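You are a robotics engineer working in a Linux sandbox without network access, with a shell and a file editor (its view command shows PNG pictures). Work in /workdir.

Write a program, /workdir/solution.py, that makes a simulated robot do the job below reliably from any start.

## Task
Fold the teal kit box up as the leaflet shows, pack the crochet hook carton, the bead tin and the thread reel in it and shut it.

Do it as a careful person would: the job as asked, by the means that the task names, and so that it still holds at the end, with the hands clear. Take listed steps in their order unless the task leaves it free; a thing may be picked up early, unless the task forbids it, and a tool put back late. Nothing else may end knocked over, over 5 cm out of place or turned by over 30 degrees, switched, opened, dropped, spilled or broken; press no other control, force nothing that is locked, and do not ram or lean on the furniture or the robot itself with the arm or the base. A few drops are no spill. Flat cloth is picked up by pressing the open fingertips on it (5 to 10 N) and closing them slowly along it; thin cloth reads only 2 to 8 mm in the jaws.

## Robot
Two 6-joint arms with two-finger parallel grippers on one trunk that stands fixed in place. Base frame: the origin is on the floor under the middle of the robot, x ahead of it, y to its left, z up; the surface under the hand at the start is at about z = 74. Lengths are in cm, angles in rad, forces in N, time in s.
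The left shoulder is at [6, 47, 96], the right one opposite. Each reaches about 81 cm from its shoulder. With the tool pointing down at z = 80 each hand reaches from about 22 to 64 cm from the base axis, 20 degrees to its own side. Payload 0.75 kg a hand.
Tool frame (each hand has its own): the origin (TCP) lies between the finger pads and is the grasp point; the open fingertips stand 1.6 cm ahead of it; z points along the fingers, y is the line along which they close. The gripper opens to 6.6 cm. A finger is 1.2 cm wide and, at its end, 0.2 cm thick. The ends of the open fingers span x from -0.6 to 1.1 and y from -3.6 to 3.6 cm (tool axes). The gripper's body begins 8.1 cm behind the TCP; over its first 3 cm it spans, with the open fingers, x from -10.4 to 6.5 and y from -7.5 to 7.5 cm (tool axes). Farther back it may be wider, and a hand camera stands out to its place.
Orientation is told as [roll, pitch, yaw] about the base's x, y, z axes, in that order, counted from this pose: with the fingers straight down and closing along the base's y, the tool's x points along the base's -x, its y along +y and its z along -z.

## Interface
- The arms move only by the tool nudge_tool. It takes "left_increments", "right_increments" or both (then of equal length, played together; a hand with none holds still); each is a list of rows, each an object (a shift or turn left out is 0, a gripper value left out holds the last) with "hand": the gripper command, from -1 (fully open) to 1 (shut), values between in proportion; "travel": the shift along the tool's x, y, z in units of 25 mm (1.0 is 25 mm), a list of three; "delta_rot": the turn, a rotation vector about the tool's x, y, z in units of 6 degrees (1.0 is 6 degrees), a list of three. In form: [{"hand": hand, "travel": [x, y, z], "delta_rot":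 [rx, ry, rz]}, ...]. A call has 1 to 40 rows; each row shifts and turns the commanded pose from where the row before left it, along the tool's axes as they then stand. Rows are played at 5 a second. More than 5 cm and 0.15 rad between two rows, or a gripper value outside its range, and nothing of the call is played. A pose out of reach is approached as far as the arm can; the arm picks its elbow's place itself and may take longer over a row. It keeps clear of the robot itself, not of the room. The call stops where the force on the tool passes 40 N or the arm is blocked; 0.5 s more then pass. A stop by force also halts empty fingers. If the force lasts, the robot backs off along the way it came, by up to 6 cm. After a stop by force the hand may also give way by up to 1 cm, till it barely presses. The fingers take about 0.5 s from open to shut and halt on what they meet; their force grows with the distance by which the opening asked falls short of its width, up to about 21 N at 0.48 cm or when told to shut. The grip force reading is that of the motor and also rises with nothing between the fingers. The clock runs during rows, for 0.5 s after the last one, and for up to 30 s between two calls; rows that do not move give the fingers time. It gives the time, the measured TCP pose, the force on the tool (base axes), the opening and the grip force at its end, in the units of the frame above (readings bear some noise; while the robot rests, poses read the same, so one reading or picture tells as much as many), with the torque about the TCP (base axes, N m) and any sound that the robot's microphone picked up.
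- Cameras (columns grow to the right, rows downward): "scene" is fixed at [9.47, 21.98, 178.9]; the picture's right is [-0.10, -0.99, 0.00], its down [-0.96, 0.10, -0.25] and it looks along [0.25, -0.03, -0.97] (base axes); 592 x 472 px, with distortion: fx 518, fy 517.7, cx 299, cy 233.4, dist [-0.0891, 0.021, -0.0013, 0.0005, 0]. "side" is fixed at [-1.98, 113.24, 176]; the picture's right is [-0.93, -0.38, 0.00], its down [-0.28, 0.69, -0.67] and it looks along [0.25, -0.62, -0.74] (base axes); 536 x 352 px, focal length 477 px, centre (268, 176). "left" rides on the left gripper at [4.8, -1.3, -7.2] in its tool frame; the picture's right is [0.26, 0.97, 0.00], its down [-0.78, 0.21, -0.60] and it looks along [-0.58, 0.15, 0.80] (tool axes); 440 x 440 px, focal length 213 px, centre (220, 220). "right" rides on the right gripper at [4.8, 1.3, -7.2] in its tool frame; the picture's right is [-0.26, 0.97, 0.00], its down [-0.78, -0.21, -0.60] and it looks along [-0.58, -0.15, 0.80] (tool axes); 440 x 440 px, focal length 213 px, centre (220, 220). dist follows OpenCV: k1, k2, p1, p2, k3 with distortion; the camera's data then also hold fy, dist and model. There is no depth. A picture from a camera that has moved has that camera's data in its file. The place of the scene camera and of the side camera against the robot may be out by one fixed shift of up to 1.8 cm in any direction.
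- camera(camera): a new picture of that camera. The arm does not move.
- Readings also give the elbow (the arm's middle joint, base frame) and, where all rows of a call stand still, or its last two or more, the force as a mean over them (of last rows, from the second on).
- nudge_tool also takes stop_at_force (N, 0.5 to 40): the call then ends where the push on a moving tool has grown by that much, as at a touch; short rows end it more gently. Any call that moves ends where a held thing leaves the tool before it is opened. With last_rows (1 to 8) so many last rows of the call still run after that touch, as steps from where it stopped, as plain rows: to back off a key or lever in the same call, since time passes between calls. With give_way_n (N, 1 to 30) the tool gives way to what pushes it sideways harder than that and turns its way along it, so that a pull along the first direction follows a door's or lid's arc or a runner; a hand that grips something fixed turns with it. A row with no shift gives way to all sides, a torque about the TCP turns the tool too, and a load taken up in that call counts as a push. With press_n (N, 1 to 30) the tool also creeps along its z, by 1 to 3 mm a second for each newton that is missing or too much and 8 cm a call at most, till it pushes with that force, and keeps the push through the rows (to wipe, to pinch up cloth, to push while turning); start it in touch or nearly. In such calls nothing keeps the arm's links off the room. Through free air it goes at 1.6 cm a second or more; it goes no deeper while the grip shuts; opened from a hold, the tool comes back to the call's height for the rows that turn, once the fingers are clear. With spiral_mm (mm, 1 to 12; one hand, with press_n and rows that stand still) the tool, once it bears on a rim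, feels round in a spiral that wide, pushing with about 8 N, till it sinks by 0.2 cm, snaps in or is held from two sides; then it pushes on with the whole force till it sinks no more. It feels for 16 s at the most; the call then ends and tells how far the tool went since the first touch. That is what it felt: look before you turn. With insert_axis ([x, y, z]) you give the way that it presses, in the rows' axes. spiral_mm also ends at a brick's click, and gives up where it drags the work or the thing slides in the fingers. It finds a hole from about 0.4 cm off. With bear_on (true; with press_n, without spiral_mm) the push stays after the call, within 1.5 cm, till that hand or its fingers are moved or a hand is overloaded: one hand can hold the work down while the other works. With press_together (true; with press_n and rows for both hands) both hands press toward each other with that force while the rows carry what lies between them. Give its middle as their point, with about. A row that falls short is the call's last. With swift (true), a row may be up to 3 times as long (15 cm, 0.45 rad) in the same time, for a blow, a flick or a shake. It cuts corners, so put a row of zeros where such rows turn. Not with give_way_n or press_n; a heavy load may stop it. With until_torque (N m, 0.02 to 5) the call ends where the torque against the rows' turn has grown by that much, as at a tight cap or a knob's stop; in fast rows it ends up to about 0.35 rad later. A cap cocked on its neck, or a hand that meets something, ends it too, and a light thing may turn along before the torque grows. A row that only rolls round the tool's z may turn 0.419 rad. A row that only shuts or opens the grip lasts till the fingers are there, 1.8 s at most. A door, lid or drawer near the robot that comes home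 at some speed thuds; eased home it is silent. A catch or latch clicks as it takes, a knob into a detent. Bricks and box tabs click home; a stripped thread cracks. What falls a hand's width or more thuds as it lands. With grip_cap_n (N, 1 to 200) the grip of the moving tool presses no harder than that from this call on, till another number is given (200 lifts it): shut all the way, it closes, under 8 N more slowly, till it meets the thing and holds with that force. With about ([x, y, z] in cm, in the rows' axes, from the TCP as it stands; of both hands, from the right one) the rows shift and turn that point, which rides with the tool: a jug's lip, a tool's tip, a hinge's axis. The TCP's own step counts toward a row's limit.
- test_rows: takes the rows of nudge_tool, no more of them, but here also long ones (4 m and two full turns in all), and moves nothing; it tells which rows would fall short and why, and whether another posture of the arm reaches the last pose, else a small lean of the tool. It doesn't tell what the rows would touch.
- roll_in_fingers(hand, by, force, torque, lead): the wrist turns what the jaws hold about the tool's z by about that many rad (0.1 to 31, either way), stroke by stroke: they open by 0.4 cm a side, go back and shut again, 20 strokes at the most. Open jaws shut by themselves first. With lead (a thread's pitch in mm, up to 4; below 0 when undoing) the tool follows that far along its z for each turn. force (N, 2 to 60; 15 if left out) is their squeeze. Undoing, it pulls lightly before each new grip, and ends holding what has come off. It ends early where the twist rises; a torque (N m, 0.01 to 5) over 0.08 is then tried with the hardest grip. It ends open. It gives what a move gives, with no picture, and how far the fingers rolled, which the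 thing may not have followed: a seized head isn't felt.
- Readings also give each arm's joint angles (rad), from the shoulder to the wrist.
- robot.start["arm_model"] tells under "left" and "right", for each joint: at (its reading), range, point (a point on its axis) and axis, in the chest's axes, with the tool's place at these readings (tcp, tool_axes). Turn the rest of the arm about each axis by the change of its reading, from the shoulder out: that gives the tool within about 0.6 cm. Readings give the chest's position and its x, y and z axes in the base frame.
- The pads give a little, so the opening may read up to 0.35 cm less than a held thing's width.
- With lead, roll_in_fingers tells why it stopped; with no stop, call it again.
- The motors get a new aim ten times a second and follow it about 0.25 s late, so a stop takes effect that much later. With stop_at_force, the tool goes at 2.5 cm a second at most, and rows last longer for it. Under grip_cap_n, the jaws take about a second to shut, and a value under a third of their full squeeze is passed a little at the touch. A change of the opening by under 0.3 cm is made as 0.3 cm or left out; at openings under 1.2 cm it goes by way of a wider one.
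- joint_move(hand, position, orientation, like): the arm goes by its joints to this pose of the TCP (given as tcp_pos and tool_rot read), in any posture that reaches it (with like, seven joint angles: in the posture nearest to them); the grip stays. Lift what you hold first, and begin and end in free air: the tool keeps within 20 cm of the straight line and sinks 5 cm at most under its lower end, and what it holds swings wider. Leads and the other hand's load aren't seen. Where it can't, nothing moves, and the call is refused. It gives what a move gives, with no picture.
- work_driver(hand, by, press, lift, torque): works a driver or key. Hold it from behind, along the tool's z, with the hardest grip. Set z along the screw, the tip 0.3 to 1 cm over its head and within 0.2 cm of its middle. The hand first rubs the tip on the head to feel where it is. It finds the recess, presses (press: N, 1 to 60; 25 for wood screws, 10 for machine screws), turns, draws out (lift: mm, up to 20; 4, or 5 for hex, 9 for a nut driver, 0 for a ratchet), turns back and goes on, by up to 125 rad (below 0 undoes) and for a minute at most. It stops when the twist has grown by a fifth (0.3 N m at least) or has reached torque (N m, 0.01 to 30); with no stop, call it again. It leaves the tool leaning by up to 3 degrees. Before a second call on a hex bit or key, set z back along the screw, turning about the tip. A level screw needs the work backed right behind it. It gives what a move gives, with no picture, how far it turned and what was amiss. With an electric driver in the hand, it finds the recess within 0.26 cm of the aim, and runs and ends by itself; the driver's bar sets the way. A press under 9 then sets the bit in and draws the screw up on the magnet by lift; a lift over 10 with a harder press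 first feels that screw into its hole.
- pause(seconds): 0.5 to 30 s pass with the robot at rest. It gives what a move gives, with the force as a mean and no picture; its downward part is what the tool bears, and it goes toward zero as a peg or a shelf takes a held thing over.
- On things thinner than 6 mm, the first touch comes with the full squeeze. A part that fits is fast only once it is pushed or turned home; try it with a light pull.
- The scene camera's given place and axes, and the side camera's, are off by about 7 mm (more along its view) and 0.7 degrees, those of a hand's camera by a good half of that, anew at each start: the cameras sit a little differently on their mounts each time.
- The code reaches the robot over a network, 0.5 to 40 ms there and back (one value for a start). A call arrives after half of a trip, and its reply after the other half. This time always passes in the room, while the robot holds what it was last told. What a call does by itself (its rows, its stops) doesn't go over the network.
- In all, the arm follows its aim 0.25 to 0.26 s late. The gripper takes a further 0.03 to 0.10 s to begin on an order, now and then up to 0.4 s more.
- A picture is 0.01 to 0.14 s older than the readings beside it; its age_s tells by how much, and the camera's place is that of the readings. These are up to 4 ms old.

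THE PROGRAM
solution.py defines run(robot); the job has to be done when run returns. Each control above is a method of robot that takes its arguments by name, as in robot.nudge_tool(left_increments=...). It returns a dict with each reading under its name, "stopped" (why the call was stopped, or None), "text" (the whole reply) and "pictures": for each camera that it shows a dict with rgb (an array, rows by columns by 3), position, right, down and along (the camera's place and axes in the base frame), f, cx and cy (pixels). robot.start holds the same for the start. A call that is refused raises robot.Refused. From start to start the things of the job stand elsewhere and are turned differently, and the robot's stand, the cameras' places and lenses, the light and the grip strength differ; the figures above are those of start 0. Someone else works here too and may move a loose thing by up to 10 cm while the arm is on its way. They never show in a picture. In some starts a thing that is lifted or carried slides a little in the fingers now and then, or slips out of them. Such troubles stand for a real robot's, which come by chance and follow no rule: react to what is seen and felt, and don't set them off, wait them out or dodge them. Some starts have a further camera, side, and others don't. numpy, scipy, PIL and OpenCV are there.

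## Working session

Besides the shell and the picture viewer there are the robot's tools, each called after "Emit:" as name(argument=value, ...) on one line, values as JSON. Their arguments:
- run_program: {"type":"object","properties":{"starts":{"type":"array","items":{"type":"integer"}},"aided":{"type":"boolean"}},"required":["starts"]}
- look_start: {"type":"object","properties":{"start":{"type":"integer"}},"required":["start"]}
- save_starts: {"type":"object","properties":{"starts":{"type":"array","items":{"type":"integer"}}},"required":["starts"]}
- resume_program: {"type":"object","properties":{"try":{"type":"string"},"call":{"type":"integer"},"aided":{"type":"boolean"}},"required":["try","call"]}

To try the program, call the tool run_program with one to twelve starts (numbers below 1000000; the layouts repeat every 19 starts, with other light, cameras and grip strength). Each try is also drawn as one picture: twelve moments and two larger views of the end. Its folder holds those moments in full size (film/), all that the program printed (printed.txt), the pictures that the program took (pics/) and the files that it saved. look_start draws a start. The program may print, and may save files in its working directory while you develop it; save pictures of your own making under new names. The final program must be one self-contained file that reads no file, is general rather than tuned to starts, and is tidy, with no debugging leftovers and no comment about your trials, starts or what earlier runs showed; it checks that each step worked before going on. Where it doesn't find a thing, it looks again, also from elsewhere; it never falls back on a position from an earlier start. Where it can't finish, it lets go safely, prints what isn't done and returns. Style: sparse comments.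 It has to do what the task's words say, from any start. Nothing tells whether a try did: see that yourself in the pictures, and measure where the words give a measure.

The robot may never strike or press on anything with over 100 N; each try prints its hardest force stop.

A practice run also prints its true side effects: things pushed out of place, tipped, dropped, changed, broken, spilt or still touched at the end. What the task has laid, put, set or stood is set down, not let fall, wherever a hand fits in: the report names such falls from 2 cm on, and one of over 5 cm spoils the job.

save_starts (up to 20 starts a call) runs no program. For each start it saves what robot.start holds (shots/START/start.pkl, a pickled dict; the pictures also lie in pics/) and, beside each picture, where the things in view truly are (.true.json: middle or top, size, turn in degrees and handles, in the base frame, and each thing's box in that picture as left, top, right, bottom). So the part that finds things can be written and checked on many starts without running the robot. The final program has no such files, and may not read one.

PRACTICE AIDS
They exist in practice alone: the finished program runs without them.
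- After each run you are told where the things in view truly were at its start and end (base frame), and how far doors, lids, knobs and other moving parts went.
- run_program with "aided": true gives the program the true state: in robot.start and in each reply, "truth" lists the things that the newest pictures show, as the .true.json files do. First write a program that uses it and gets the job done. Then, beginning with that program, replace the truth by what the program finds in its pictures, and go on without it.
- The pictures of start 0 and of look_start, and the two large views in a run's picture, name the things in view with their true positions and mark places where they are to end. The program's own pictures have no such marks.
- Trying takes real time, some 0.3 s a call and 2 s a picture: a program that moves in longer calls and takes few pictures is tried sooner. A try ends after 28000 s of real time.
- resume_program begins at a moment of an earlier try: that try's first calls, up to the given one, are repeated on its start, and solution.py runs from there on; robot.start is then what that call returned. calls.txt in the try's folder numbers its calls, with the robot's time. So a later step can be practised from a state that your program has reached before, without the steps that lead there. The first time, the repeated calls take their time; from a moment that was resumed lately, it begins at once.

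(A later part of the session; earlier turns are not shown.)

```bash
cd /workdir && ls && wc -l src/*.py && cat src/a_geom.py src/b_model.py
```

```text
core.py
data.py
dev.py
dry.py
ed.py
mk.py
mk.sh
mock.py
montage.py
old
pics
pm.py
prim.py
rect.py
rl.py
runs
shots
solution.py
src
start0
t_a.py
t_b.py
t_c.py
t_cal1.py
t_cal2.py
t_d.py
t_d2.py
t_e.py
t_fit1.py
t_tip.py
t_top.py
top.py
tr.py
v
vis.py
xlib.py
  163 src/a_geom.py
  183 src/b_model.py
  239 src/c_track.py
   69 src/d_items.py
  212 src/e_hands.py
  282 src/f_bench.py
  384 src/g_fold.py
   89 src/h_job.py
 1621 total
"""Folds the teal kit box, packs the carton, the tin and the reel in it and shuts it.

Lengths are in cm, forces in N, joint angles in rad and all other angles in degrees.
Box axes: u runs from the near side to the far side, v from the front wall to the lid, h up from the table.
"""
import re
from collections import namedtuple
from functools import lru_cache

import cv2
import numpy as np
from scipy.spatial.transform import Rotation

TABLE = 74.0
UP = np.array([0.0, 0.0, 1.0])
FLAT = np.array([1.0, 1.0, 0.0])


class Setback(Exception):
    """A step did not go as planned and may be tried again."""


class Failure(Exception):
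    """The job cannot be finished."""


def vec(*values):
    return np.array(values, float)


def unit(v):
    return np.asarray(v, float) / np.linalg.norm(v)


def cos(deg):
    return np.cos(np.radians(deg))


def sin(deg):
    return np.sin(np.radians(deg))


def polar(deg):
    return vec(cos(deg), sin(deg))


def wrap(rad):
    return (rad + np.pi) % (2 * np.pi) - np.pi


def cross(a, b):
    return vec(a[1] * b[2] - a[2] * b[1], a[2] * b[0] - a[0] * b[2], a[0] * b[1] - a[1] * b[0])


def turned(rotvec):
    return cv2.Rodrigues(np.asarray(rotvec, float))[0]


def turn_of(R):
    return Rotation.from_matrix(R).as_rotvec()


def about(axis, deg):
    return turned(np.radians(deg) * np.asarray(axis, float))


def frame(z, y):
    z = unit(z)
    y = unit(y - z * (y @ z))
    return np.column_stack([cross(y, z), y, z])


# ---------------------------------------------------------------- arm kinematics

SHOULDER = {'left': vec(6, 47, 96), 'right': vec(6, -47, 96)}
UPPER_ARM, FOREARM, TOOL, ELBOW_CRANK = 30.594, 30.0, 20.0, np.arctan2(6, 30)
STIFFNESS = vec(90, 265, 227, 12, 37, 10)
OPEN = 6.6


def forearm_axes(waist, slope):
    out = vec(np.cos(waist), np.sin(waist), 0)
    side = vec(-out[1], out[0], 0)
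    along = out * np.cos(slope) + UP * np.sin(slope)
    return out, side, along, cross(side, along)


def forward(hand, q):
    lift = np.pi / 2 - q[1] - ELBOW_CRANK
    out, side, along, down = forearm_axes(q[0], lift - q[2])
    wrist = SHOULDER[hand] + UPPER_ARM * (out * np.cos(lift) + UP * np.sin(lift)) + FOREARM * along
    z = along * np.cos(q[4]) + np.sin(q[4]) * (down * np.cos(q[3]) + side * np.sin(q[3]))
    hinge = unit(cross(along, z))
    return wrist + TOOL * z, frame(z, hinge * np.cos(q[5]) + cross(z, hinge) * np.sin(q[5]))


def inverse(hand, p, R):
    """Joint angles for a TCP pose, or None beyond the arm's length."""
    z, y = R[:, 2], R[:, 1]
    w = p - TOOL * z - SHOULDER[hand]
    d = np.linalg.norm(w)
    if not 5 < d < UPPER_ARM + FOREARM - .05:
        return None
    waist = np.arctan2(w[1], w[0])
    lift = np.arcsin(w[2] / d) + np.arccos((UPPER_ARM ** 2 + d * d - FOREARM ** 2) / (2 * UPPER_ARM * d))
    elbow = np.arccos((d * d - UPPER_ARM ** 2 - FOREARM ** 2) / (2 * UPPER_ARM * FOREARM))
    _, side, along, down = forearm_axes(waist, lift - elbow)
    hinge = unit(cross(along, z))
    return vec(waist, np.pi / 2 - lift - ELBOW_CRANK, elbow, np.arctan2(z @ side, z @ down),
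               np.arccos(np.clip(z @ along, -1, 1)), np.arctan2(cross(hinge, y) @ z, hinge @ y))


def margin(hand, way):
    """How far the poses keep from the arm's limits, roughly in cm; below 0 they come close to one."""
    worst = 9.0
    for p, R, *_ in way:
        q = inverse(hand, p, R)
        if q is None:
            return -9.0
        reach = np.linalg.norm(p - TOOL * R[:, 2] - SHOULDER[hand])
        worst = min(worst, 57.3 - reach, 10 * (q[4] - .3), 10 * (2.05 - q[4]), 10 * (2.85 - abs(q[5])),
                    20 * (1.14 - q[1]))
    return worst


def friction_band(q):
    """Least and most by which weight and friction leave each joint off its command."""
    lift = np.pi / 2 - q[1] - ELBOW_CRANK
    slope = lift - q[2]
    hand = np.cos(slope) * np.cos(q[4]) + np.sin(slope) * np.sin(q[4]) * np.cos(q[3])
    shoulder = np.cos(lift) + .6 * np.cos(slope) + .15 * hand
    elbow = np.cos(slope) + .25 * hand
    return (vec(-.002, -.0267 + .0136 * shoulder, -.0173 + .0105 * elbow, -.004, -.0055, -.004),
            vec(.004, -.0007 + .0257 * shoulder, .0032 + .0063 * elbow, .004, .0047, .004))


def wind_up(hand, q, force):
    """By how much to command each joint too far so that the tool pushes with this force."""
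    if not force.any():
        return np.zeros(6)
    p = forward(hand, q)[0]
    return vec(*[(forward(hand, q + d)[0] - p) @ force * 100 for d in np.eye(6) * 1e-4]) / STIFFNESS


# A waypoint: TCP pose, jaw opening (None keeps it) and the force to push with.
Way = namedtuple('Way', 'p R gap force', defaults=(None, np.zeros(3)))


def tip_at(point, R, gap=None, force=0, y=0.0, x=.25):
    """The waypoint that brings the point (x, y) of the fingertips' plane to a place."""
    return Way(point - R @ vec(x, y, 1.6), R, gap, force + np.zeros(3))


def shifted(way, by):
    return way._replace(p=way.p + by)


def leaning(hand, point, lean, spin=0, bearing=0):
    """A tool orientation whose fingers point away from the shoulder by the angle lean."""
    out = about(UP, bearing) @ unit((point - SHOULDER[hand]) * FLAT)
    return frame(out * sin(lean) - UP * cos(lean), cross(UP, out)) @ about(UP, spin)


# ---------------------------------------------------------------- the blank and how it looks

CARD = .15
Panel = namedtuple('Panel', 'parent hinge outward outline')


def blank():
    def panel(parent, hinge, outward, outline):
        return Panel(parent, vec(*hinge, 0), vec(*outward, 0), np.array(outline, float))

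    def strip(parent, start, half):
        return panel(parent, (0, start), (0, np.sign(start)), half + [(-u, v) for u, v in half[::-1]])

    panels = {'base': strip(None, 0, [(8.6, -8.45), (8.6, 8.45)]),
              'front': strip('base', -8.45, [(8.6, -13.86), (8.6, -8.45)]),
              'top': strip('front', -13.86, [(8.6, -14.35), (8.6, -13.86)]),
              'inner': strip('top', -14.35, [(8.2, -19.6), (8.2, -14.35)]),
              'back': strip('base', 8.45, [(8.6, 8.45), (8.6, 13.85)]),
              'lid': strip('back', 13.85, [(8.25, 13.85), (8.25, 30.1)]),
              'flap': strip('lid', 30.1, [(7.8, 30.1), (7.8, 33), (6.6, 34.75)])}
    side = [(8.6, -8.22), (14, -8.22), (14, 8.22), (8.6, 8.22)]
    ear = [(8.75, 8.22), (14, 8.22), (14, 12.9), (12.8, 14.1), (8.75, 14.1)]
    wing = [(8.25, 14.3), (9.55, 14.75), (10.95, 15.85), (12.05, 17.55), (12.95, 19.75), (12.95, 28.15), (8.25, 29.7)]
    for s, name in ((-1, 'near'), (1, 'far')):
        panels[name + ' side'] = panel('base', (8.6 * s, 0), (s, 0), np.array(side) * (s, 1))
        panels[name + ' wing'] = panel('lid', (8.25 * s, 0), (s, 0), np.array(wing) * (s, 1))
        for t, end in ((-1, ' front ear'), (1, ' back ear')):
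            panels[name + end] = panel(name + ' side', (0, 8.22 * t), (0, t), np.array(ear) * (s, t))
    return panels


PANELS = blank()
FOLDS = [name for name in PANELS if name != 'base']


def cut_edges(name):
    """The free edges of a panel in short pieces: start, end and outward normal."""
    outline = PANELS[name].outline
    neighbours = [np.float32(p.outline) for n, p in PANELS.items() if n == PANELS[name].parent or p.parent == name]
    pieces = []
    for p, q in zip(outline, np.roll(outline, -1, 0)):
        normal = unit([q[1] - p[1], p[0] - q[0]])
        normal *= np.sign(normal @ (p - outline.mean(0)))
        ends = np.linspace(p, q, int(np.linalg.norm(q - p) / 1.5) + 2)
        for a, b in zip(ends, ends[1:]):
            beyond = tuple(map(float, (a + b) / 2 + .03 * normal))
            if all(cv2.pointPolygonTest(other, beyond, False) <= 0 for other in neighbours):
                pieces.append([a, b, normal])
    return np.array(pieces).reshape(-1, 3, 2)


OUTLINES = np.array([np.pad(p.outline, ((0, 7 - len(p.outline)), (0, 0)), 'edge') for p in PANELS.values()])
CUTS = np.concatenate([cut_edges(name) for name in PANELS])
CUT_PANELS = np.concatenate([[n] * len(cut_edges(name)) for n, name in enumerate(PANELS)]).astype(int)


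@lru_cache(4)
def folded(angles):
    """The panels' corners and normals and the cut edges in the box's axes, for a tuple of the folds' angles."""
    frames = {'base': (np.eye(3), vec(0, 0, .09))}
    for name, angle in zip(FOLDS, angles):
        panel = PANELS[name]
        R, t = frames[panel.parent]
        S = about(cross(panel.outward, UP), angle)
        frames[name] = R @ S, t + R @ (panel.hinge - S @ panel.hinge)
    R, t = map(np.array, zip(*frames.values()))
    axes = R.transpose(0, 2, 1)
    cuts = CUTS @ axes[CUT_PANELS, :2]
    return OUTLINES @ axes[:, :2] + t[:, None], axes[:, 2], cuts[:, :2] + t[CUT_PANELS, None], cuts[:, 2]


def in_front(polygon, near=1.5):
    if polygon[:, 2].min() >= near:
        return polygon
    kept = []
    for p, q in zip(polygon, np.roll(polygon, -1, 0)):
        if p[2] >= near:
            kept.append(p)
        if (p[2] >= near) != (q[2] >= near):
            kept.append(p + (q - p) * (near - p[2]) / (q[2] - p[2]))
    return np.array(kept)


def disc(size):
    return cv2.getStructuringElement(cv2.MORPH_ELLIPSE, (size, size))


def shrunk(image, k):
    return cv2.resize(image, None, fx=1 / k, fy=1 / k, interpolation=cv2.INTER_AREA)


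class Picture:
    """An undistorted picture, with where it is teal and where the robot does not hide the view."""

    def __init__(self, camera, data, joints=None):
        self.camera, self.joints, self.levels = camera, joints, {}
        self.K = np.array([[data['f'], 0, data['cx'] - .5], [0, data.get('fy', data['f']), data['cy'] - .5], [0, 0, 1]])
        self.rgb = data['rgb'] if data.get('dist') is None else cv2.undistort(data['rgb'], self.K, vec(*data['dist']))
        self.place = vec(*data['position'])
        self.axes = np.array([data['right'], data['down'], data['along']], float)
        r, g, b = cv2.split(np.float32(self.rgb))
        self.teal = np.clip(((np.minimum(g, 1.15 * b) - r) / (g + r + 12) - .06) / .22, 0, 1)
        level = np.median(g[self.teal > .9]) if (self.teal > .9).sum() > 500 else 150
        dark = cv2.GaussianBlur(np.float32(self.rgb.max(2)), (0, 0), .8) < .42 * level
        dark &= cv2.GaussianBlur(self.teal, (0, 0), 1) < .6
        self.known = 1 - np.float32(cv2.dilate(cv2.morphologyEx(np.uint8(dark), cv2.MORPH_OPEN, disc(7)), disc(7)))

    def pixels(self, points):
        """Projects points given in the camera's axes."""
        return points[..., :2] / points[..., 2:] * np.diag(self.K)[:2] + self.K[:2, 2]

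    def hide(self, balls):
        for centre, radius in balls:
            point = self.axes @ (centre - self.place)
            if point[2] > 2 * radius:
                size = self.K[0, 0] * radius * np.linalg.norm(point) / point[2] ** 2
                cv2.circle(self.known, np.int32(self.pixels(point)).tolist(), int(size) + 2, 0, -1)

    def render(self, R, t, angles, k=1):
        """Where the card would show teal, k times smaller, if (R, t) led from the box's axes to the camera's."""
        size = np.array(self.teal.shape) // k
        image = np.zeros(4 * size, np.uint8)

        def corners(points):
            return np.int32(np.round(((self.pixels(points) + .5) * 4 / k - .5) * 16))

        faces, normals, cuts, outward = (part @ R.T for part in folded(tuple(angles)))
        faces, cuts = faces + t, cuts + t
        heights = (faces[:, 0] * normals).sum(1)
        for face in faces - (CARD / 2 * np.sign(heights)[:, None] * normals)[:, None]:
            face = in_front(face)
            if len(face):
                cv2.fillConvexPoly(image, corners(face), 255, 8, 4)
        middles = cuts.mean(1)
        part = heights[:, None] / (normals @ middles.T + 1e-9)
        sides = np.cross(faces, np.roll(faces, -1, 1)) @ middles.T
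        hidden = (part > 0) & ((1 - part) * middles[:, 2] > .05) & ((sides >= 0).all(1) | (sides <= 0).all(1))
        seen = ((outward * middles).sum(1) < 0) & (cuts[..., 2].min(1) > 1.5) & ~hidden.any(0)
        half = CARD / 2 * normals[CUT_PANELS, None]
        cv2.fillPoly(image, list(corners(np.hstack([cuts + half, cuts[:, ::-1] - half])[seen])), 0, 8, 4)
        return np.float32(shrunk(image, 4)) / 255

    def residual(self, R, t, angles, k):
        model = self.render(R, t, angles, k)
        if k not in self.levels:
            teal, known = (shrunk(image[:k * model.shape[0], :k * model.shape[1]], k)
                           for image in (self.teal * self.known, self.known))
            self.levels[k] = teal / (known + 1e-6), known ** 3 * k ** 1.25 / 4
        teal, weight = self.levels[k]
        return cv2.GaussianBlur((model - teal) * weight, (5, 5), .9).ravel()

    def misfit(self, model):
        """The share of the model that is not teal, and the share of its fringe that is."""
        inside = model * self.known
        core = np.uint8(model > .5)
        fringe = (cv2.dilate(core, disc(15)) - cv2.dilate(core, disc(5))) * self.known
        return ((inside * (self.teal < .3)).sum() / (inside.sum() + 300),
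                (fringe * (self.teal > .7)).sum() / (fringe.sum() + 300))


class Plan:
    """A top view of the table as a raster."""

    def __init__(self, low=(10, -55), high=(80, 80), per_cm=2):
        self.low, self.per_cm = vec(*low), per_cm
        self.xy = np.stack(np.meshgrid(*[np.arange(a, b, 1 / per_cm) for a, b in zip(low, high)], indexing='ij'), -1)

    def of(self, picture, image, place, axes, height=0.0):
        points = (np.dstack([self.xy, np.full(self.xy.shape[:2], TABLE + height)]) - place) @ axes.T
        uv = np.float32(np.where(points[..., 2:] > 1, picture.pixels(points), -9))
        return cv2.remap(image, uv[..., 0], uv[..., 1], cv2.INTER_LINEAR)

    def cells(self, xy):
        return np.clip(np.int32(np.round((xy - self.low) * self.per_cm)), 0, np.array(self.xy.shape[:2]) - 1)

    def distances(self, areas):
        """How far each cell is from the nearest of the areas, each the hull of some points."""
        free = np.ones(self.xy.shape[:2], np.uint8)
        for area in areas:
            cv2.fillConvexPoly(free, cv2.convexHull(self.cells(area)[:, ::-1].copy()), 0)
        return cv2.distanceTransform(free, cv2.DIST_L2, 5) / self.per_cm
```

```bash
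cd /workdir && cat src/c_track.py src/d_items.py
```

```text
# ---------------------------------------------------------------- tracking the box and the arms' errors

class Fit:
    """Matches the box to several pictures at once.

    It varies z: for each picture a shift and a turn of the box before the camera, and then the loose folds.
    """

    def __init__(self, tracker, pictures):
        self.tracker, self.pictures, self.first_fold = tracker, pictures, 6 * len(pictures)
        self.loose = [tracker.index[name][0] for name in FOLDS if tracker.spread(name) > 1.8]
        self.sights = [tracker.sight(picture, tracker.state) for picture in pictures]
        self.pivots = [vec(0, 0, np.clip(t[2], 12, 200)) for _, t in self.sights]
        self.prior = self.linearised(tracker.state)[2]
        self.precision, self.z = np.linalg.inv(self.prior), np.zeros(len(self.prior))

    def coordinates(self, state):
        parts = []
        for picture, (R0, t0), pivot in zip(self.pictures, self.sights, self.pivots):
            R, t = self.tracker.sight(picture, state)
            S = R @ R0.T
            parts += [t - pivot - S @ (t0 - pivot), np.degrees(turn_of(S))]
        return np.concatenate(parts + [(state - self.tracker.state)[self.loose]])

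    def linearised(self, state):
        """z at a state, its derivative by the state, and its covariance with the play in the arms."""
        here = self.coordinates(state)
        H = np.column_stack([self.coordinates(state + d) - here for d in np.eye(len(state)) * .01]) / .01
        return here, H, H @ (self.tracker.P + np.diag(self.tracker.play ** 2)) @ H.T

    def view(self, n, z):
        (R, t), pivot, shift, S = self.sights[n], self.pivots[n], z[6 * n:][:3], turned(np.radians(z[6 * n + 3:][:3]))
        state = self.tracker.state.copy()
        state[self.loose] += z[self.first_fold:]
        return S @ R, S @ (t - pivot) + pivot + shift, self.tracker.angles(state)

    def residual(self, n, z, level):
        picture = self.pictures[n]
        return picture.residual(*self.view(n, z), level if picture.camera in SHOULDER else max(level // 2, 2))

    def cost(self, z, level):
        return z @ self.precision @ z + sum(np.square(self.residual(n, z, level)).sum() for n in range(len(self.pictures)))

    def descend(self, level, rounds):
        """Gauss-Newton on pictures that are level times smaller. Returns the information that they hold."""
        cost, unit_steps = self.cost(self.z, level), np.eye(len(self.z))
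        for sign in (1, -1, 1, -1, 1, -1)[:rounds]:
            information, slope = np.zeros_like(self.prior), self.precision @ self.z
            for n, picture in enumerate(self.pictures):
                own = np.r_[6 * n:6 * n + 6, self.first_fold:len(self.z)]
                cm = sign * .6 * level * self.pivots[n][2] / picture.K[0, 0]
                steps = np.clip(cm * np.r_[1, 1, 2, 5, 5, 3, [10] * len(self.loose)], -9, 9)
                r = self.residual(n, self.z, level)
                J = np.stack([self.residual(n, self.z + h * unit_steps[i], level) - r for i, h in zip(own, steps)])
                J /= np.float32(steps[:, None])
                information[np.ix_(own, own)] += J @ J.T
                slope[own] += J @ r
            start, before, dz = self.z, cost, -np.linalg.solve(information + self.precision, slope)
            for stride in (1, 2, 4):
                trial = self.cost(start + stride * dz, level)
                if trial >= cost:
                    break
                self.z, cost = start + stride * dz, trial
            if before - cost < .5 and sign < 0:
                break
        return information

    def scan(self, level):
        """Tries each fold that is little known at all of its likely angles."""
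        for i in range(self.first_fold, len(self.z)):
            reach = 2.5 * np.sqrt(self.prior[i, i])
            if reach > 10:
                trials = np.tile(self.z, (2 * int(reach / 4) + 2, 1))
                trials[1:, i] = np.linspace(-reach, reach, len(trials) - 1)
                self.z = min(trials, key=lambda z: self.cost(z, level))

    def solve(self):
        blur = min(4 * np.sqrt(np.trace(self.prior[6 * n:, 6 * n:][:2, :2])) * picture.K[0, 0] / self.pivots[n][2]
                   for n, picture in enumerate(self.pictures))
        for level in (32, 16):
            if 3 * level < blur:
                self.descend(level, 5)
        for level in (8, 4):
            self.scan(level)
            self.descend(level, 5)
        return self.descend(2, 4)

    def misfit(self):
        """The worst shares of missing and of surplus teal, and how unlikely z is."""
        shares = [picture.misfit(picture.render(*self.view(n, self.z))) for n, picture in enumerate(self.pictures)]
        return np.r_[np.max(shares, 0), self.z @ self.precision @ self.z]


class Tracker:
    """A Kalman filter over the box's pose, its folds, the joints' offsets and the cameras' mounts."""

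    # for each unknown, its spread at the start and its play from picture to picture
    UNKNOWNS = {'x': ([9], [0]), 'y': ([9], [0]), 'yaw': ([30], [0]), **{name: ([.05], [0]) for name in FOLDS},
                'scene': ([1.2] * 3 + [.7] * 3, [.07] * 3 + [.03] * 3),
                **{hand: ([1.2, 1.2, 1.2, 3.5, 2.5, 2.5, .4, .4, .5, .3, .3, .3],
                          [.1, .1, .1, .3, .25, .25, .06, .06, .06, .1, .1, .1]) for hand in SHOULDER}}

    def __init__(self):
        self.spreads, self.play = (np.concatenate(part) for part in zip(*self.UNKNOWNS.values()))
        owners = np.array([name for name, (spreads, _) in self.UNKNOWNS.items() for _ in spreads])
        self.index = {name: np.flatnonzero(owners == name) for name in self.UNKNOWNS}
        self.mounts = {}
        self.restart((0, 0))

    def restart(self, centre):
        self.P = np.diag(self.spreads ** 2)
        self.state = np.r_[centre, np.zeros(len(self.P) - 2)]

    def __getitem__(self, name):
        return float(self.state[self.index[name][0]])

    def spread(self, name):
        return float(np.sqrt(self.P[self.index[name][0], self.index[name][0]]))

    def expect(self, name, value, spread):
        i = self.index[name][0]
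        self.state[i], self.P[i], self.P[:, i] = value, 0, 0
        self.P[i, i] = spread ** 2

    def loosen(self, name, spread):
        self.expect(name, self[name], np.hypot(self.spread(name), spread))

    def jostle(self, shift=.8, turn=2.5):
        for name, spread in (('x', shift), ('y', shift), ('yaw', turn)):
            self.loosen(name, spread)

    def doubt(self):
        self.jostle(2, 6)
        for name in FOLDS:
            if abs(self[name]) > 3:
                self.loosen(name, 10)

    def settle(self, camera):
        """Takes a camera's calibration as final."""
        self.P[self.index[camera]], self.P[:, self.index[camera]] = 0, 0

    def offsets(self, hand):
        return np.radians(self.state[self.index[hand][:6]])

    @staticmethod
    def angles(state):
        return tuple(state[3:3 + len(FOLDS)])

    def corners(self):
        return folded(self.angles(self.state))[0]

    def direction(self, u, v, h=0.0):
        return about(UP, self['yaw']) @ vec(u, v, h)

    def point(self, u, v, h=0.0):
        return vec(self['x'], self['y'], TABLE) + self.direction(u, v, h)

    def eye(self, picture, state=None):
        """The camera's true place and axes."""
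        error = (self.state if state is None else state)[self.index[picture.camera]]
        place, axes = picture.place + error[-6:-3], picture.axes
        if picture.camera in SHOULDER:
            p, R = forward(picture.camera, picture.joints + np.radians(error[:6]))
            place, axes = self.mounts[picture.camera]
            place, axes = p + R @ (place + error[-6:-3]), axes @ R.T
        return place, turned(np.radians(error[-3:])) @ axes

    def sight(self, picture, state):
        """Rotation and shift from the box's axes to the camera's."""
        place, axes = self.eye(picture, state)
        return axes @ about(UP, state[2]), axes @ (vec(state[0], state[1], TABLE) - place)

    def expected(self, picture):
        return picture.render(*self.sight(picture, self.state), self.angles(self.state))

    def fit_fingertips(self, hand, pictures):
        """Corrects a hand camera's mount by where it sees the open fingertips."""
        gray = np.float32(np.percentile([p.rgb.max(2) for p in pictures], 70, axis=0))
        rows = self.index[hand][6:]

        def pixel(point, error):
            place, axes = self.mounts[hand]
            return pictures[0].pixels(turned(np.radians(error[3:])) @ axes @ (point - place - error[:3]))

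        for side in (-1, 1):
            tip, error = vec(.25, 3.46 * side, 1.6), self.state[rows]
            expected = pixel(tip, error)
            along = unit(expected - pixel(vec(.25, 3.9 * side, -.5), error))
            corner = np.int32(expected) - 45
            patch = cv2.resize(gray[corner[1]:corner[1] + 90, corner[0]:corner[0] + 90], None, fx=3, fy=3)
            dark, light = np.percentile(patch, [8, 60])
            _, labels, stats, _ = cv2.connectedComponentsWithStats(np.uint8(patch <= dark + .4 * (light - dark)))
            finger = (np.argwhere(labels == 1 + stats[1:, 4].argmax())[:, ::-1] + .5) / 3 - .5 + corner
            seen = np.mean([finger[(finger @ about(UP, a)[:2, :2] @ along).argmax()] for a in (-42, 42)], 0)
            H = np.zeros((2, len(self.state)))
            H[:, rows] = np.column_stack([pixel(tip, error + d) - expected for d in np.eye(6) * .01]) / .01
            inverse_spread = np.linalg.inv(H @ self.P @ H.T + np.eye(2))
            if (seen - expected) @ inverse_spread @ (seen - expected) < 16:
                gain = self.P @ H.T @ inverse_spread
                self.state += gain @ (seen - expected)
                self.P -= gain @ H @ self.P

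    def observe(self, *pictures):
        """Fits the box to pictures of one moment, each from another camera. Returns whether it fitted."""
        pictures = [picture for picture in pictures if (self.expected(picture) * picture.known).sum() > 1500]
        if not pictures:
            return False
        fit = Fit(self, pictures)
        information = fit.solve()
        if (fit.misfit() > (.2, .15, 35 + 10 * len(pictures))).any():
            return False
        state = self.state
        for _ in range(3):
            here, H, prior = fit.linearised(state)
            gain, precision = self.P @ H.T, np.linalg.inv(prior)
            state = self.state + gain @ precision @ (fit.z - here + H @ (state - self.state))
        self.state = state
        self.P -= gain @ (precision - precision @ np.linalg.inv(precision + information) @ precision) @ gain.T
        self.P = (self.P + self.P.T) / 2
        return True

    def search(self, picture, turns):
        """Moves the estimate to where the box's outline, turned by one of the turns, matches a picture best."""
        plan = Plan()
        eye = self.eye(picture)
        found = plan.of(picture, (1.4 * picture.teal - .4) * picture.known, *eye)
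        shape = plan.of(picture, self.expected(picture), *eye)
        centre = ((vec(self['x'], self['y']) - plan.low) * plan.per_cm)[::-1]
        best = None
        for turn in turns:
            warp = cv2.getRotationMatrix2D(tuple(centre), turn, 1)
            warp[:, 2] += 80 - centre
            score = cv2.filter2D(found, -1, cv2.warpAffine(shape, warp, (161, 161)), borderType=cv2.BORDER_CONSTANT)
            if best is None or score.max() > best[0]:
                best = score.max(), plan.xy[np.unravel_index(score.argmax(), score.shape)], turn
        _, (x, y), turn = best
        self.expect('x', x, 2)
        self.expect('y', y, 2)
        self.expect('yaw', self['yaw'] + turn, 4)
# ---------------------------------------------------------------- the things to pack

# hues and size of the coloured part seen from above, its height, and the thing's length and width
Kind = namedtuple('Kind', 'hues size level length width')
KINDS = {'tin': Kind((318, 356), (4.3, 4.3), 1.8, 4.9, 4.9),
         'reel': Kind((250, 295), (2.7, 2.7), 1.8, 4.2, 4.2),
         'carton': Kind((38, 66), (14.3, 3.3), .85, 14, 2.6)}
Spot = namedtuple('Spot', 'xy heading')


def sightings(name, picture, eye):
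    """Patches of the thing's colour and size that stand out from their ground, as (misfit, spot), best first."""
    kind, plan, found = KINDS[name], Plan((14, -46), (76, 60), 6), []
    hsv = cv2.cvtColor(np.float32(cv2.GaussianBlur(picture.rgb, (0, 0), .6)), cv2.COLOR_RGB2HSV)

    def coloured(least, slack):
        image = cv2.inRange(hsv, (kind.hues[0] - slack, least, 35), (kind.hues[1] + slack, 1, 255))
        return np.uint8(plan.of(picture, image, *eye, kind.level) > 127)

    for least in (.23, .38):
        faint, patches = coloured(.65 * least, 10), cv2.morphologyEx(coloured(least, 0), cv2.MORPH_CLOSE, disc(7))
        for contour in cv2.findContours(patches, cv2.RETR_EXTERNAL, cv2.CHAIN_APPROX_NONE)[0]:
            points = np.float32(contour[:, 0, ::-1] / plan.per_cm + plan.low)
            middle, sides, heading = cv2.minAreaRect(points)
            if min(sides) < 1.2 or cv2.contourArea(points) < .55 * np.prod(sides):
                continue
            misfit = np.hypot(*np.log((np.sort(sides)[::-1] + .2) / kind.size) * (1, .4 if name == 'carton' else 1))
            rim, inside = (cv2.drawContours(np.zeros_like(faint), [contour], 0, 1, width) for width in (20, -1))
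            if misfit < .45 and faint[(rim > 0) & (cv2.dilate(inside, disc(11)) == 0)].mean() < .35:
                found.append((misfit, Spot(vec(*middle), heading + 90 * (sides[1] > sides[0]))))
    return sorted(found, key=lambda sighting: sighting[0])


def spine(name, spot):
    """Points along a thing's middle, half its width from its outline."""
    reach = (KINDS[name].length - KINDS[name].width) / 2
    return spot.xy + np.outer(np.linspace(-reach, reach, int(reach) + 1), polar(spot.heading))


def room(points, name, spot):
    """The least distance from points on the table to a thing."""
    return np.linalg.norm(points[:, None] - spine(name, spot), axis=2).min() - KINDS[name].width / 2


def grip_axes(heading, tilt):
    """Tool axes with level jaws that close across the heading."""
    return about(UP, heading) @ frame(vec(sin(tilt), 0, -cos(tilt)), vec(0, 1, 0))


def grips(hand, name, here, there, others, aligned=False):
    """How well a hand can take a thing here and set it down there, and its axes for both."""
    def rate(xy, R):
        tips = xy + np.outer((-3.9, 3.9), R[:2, 1])
        reach = margin(hand, [tip_at(vec(*xy, TABLE + h), R) for h in (.4, 7)])
        space = min([room(tips, *other) for other in others], default=9)
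        return min(reach, .5) + min(space - 1.5, 0) + .05 * R[:, 0] @ unit((SHOULDER[hand] - vec(*xy, 0)) * FLAT)

    def best(spot, headings, tilt):
        return max(((rate(spot.xy, R), R) for R in (grip_axes(h, tilt) for h in headings)), key=lambda pair: pair[0])

    def headings(spot, fixed):
        return spot.heading + np.arange(0, 360, 180 if fixed else 20)

    options = []
    for tilt in (0, 10, -10, 20, -20, 30):
        taking = best(here, headings(here, name == 'carton'), tilt)
        setting = best(there, headings(there, name == 'carton' or aligned), tilt)
        options.append((min(taking[0], setting[0]) - .008 * abs(tilt), taking[1], setting[1]))
    return max(options, key=lambda option: option[0])
```

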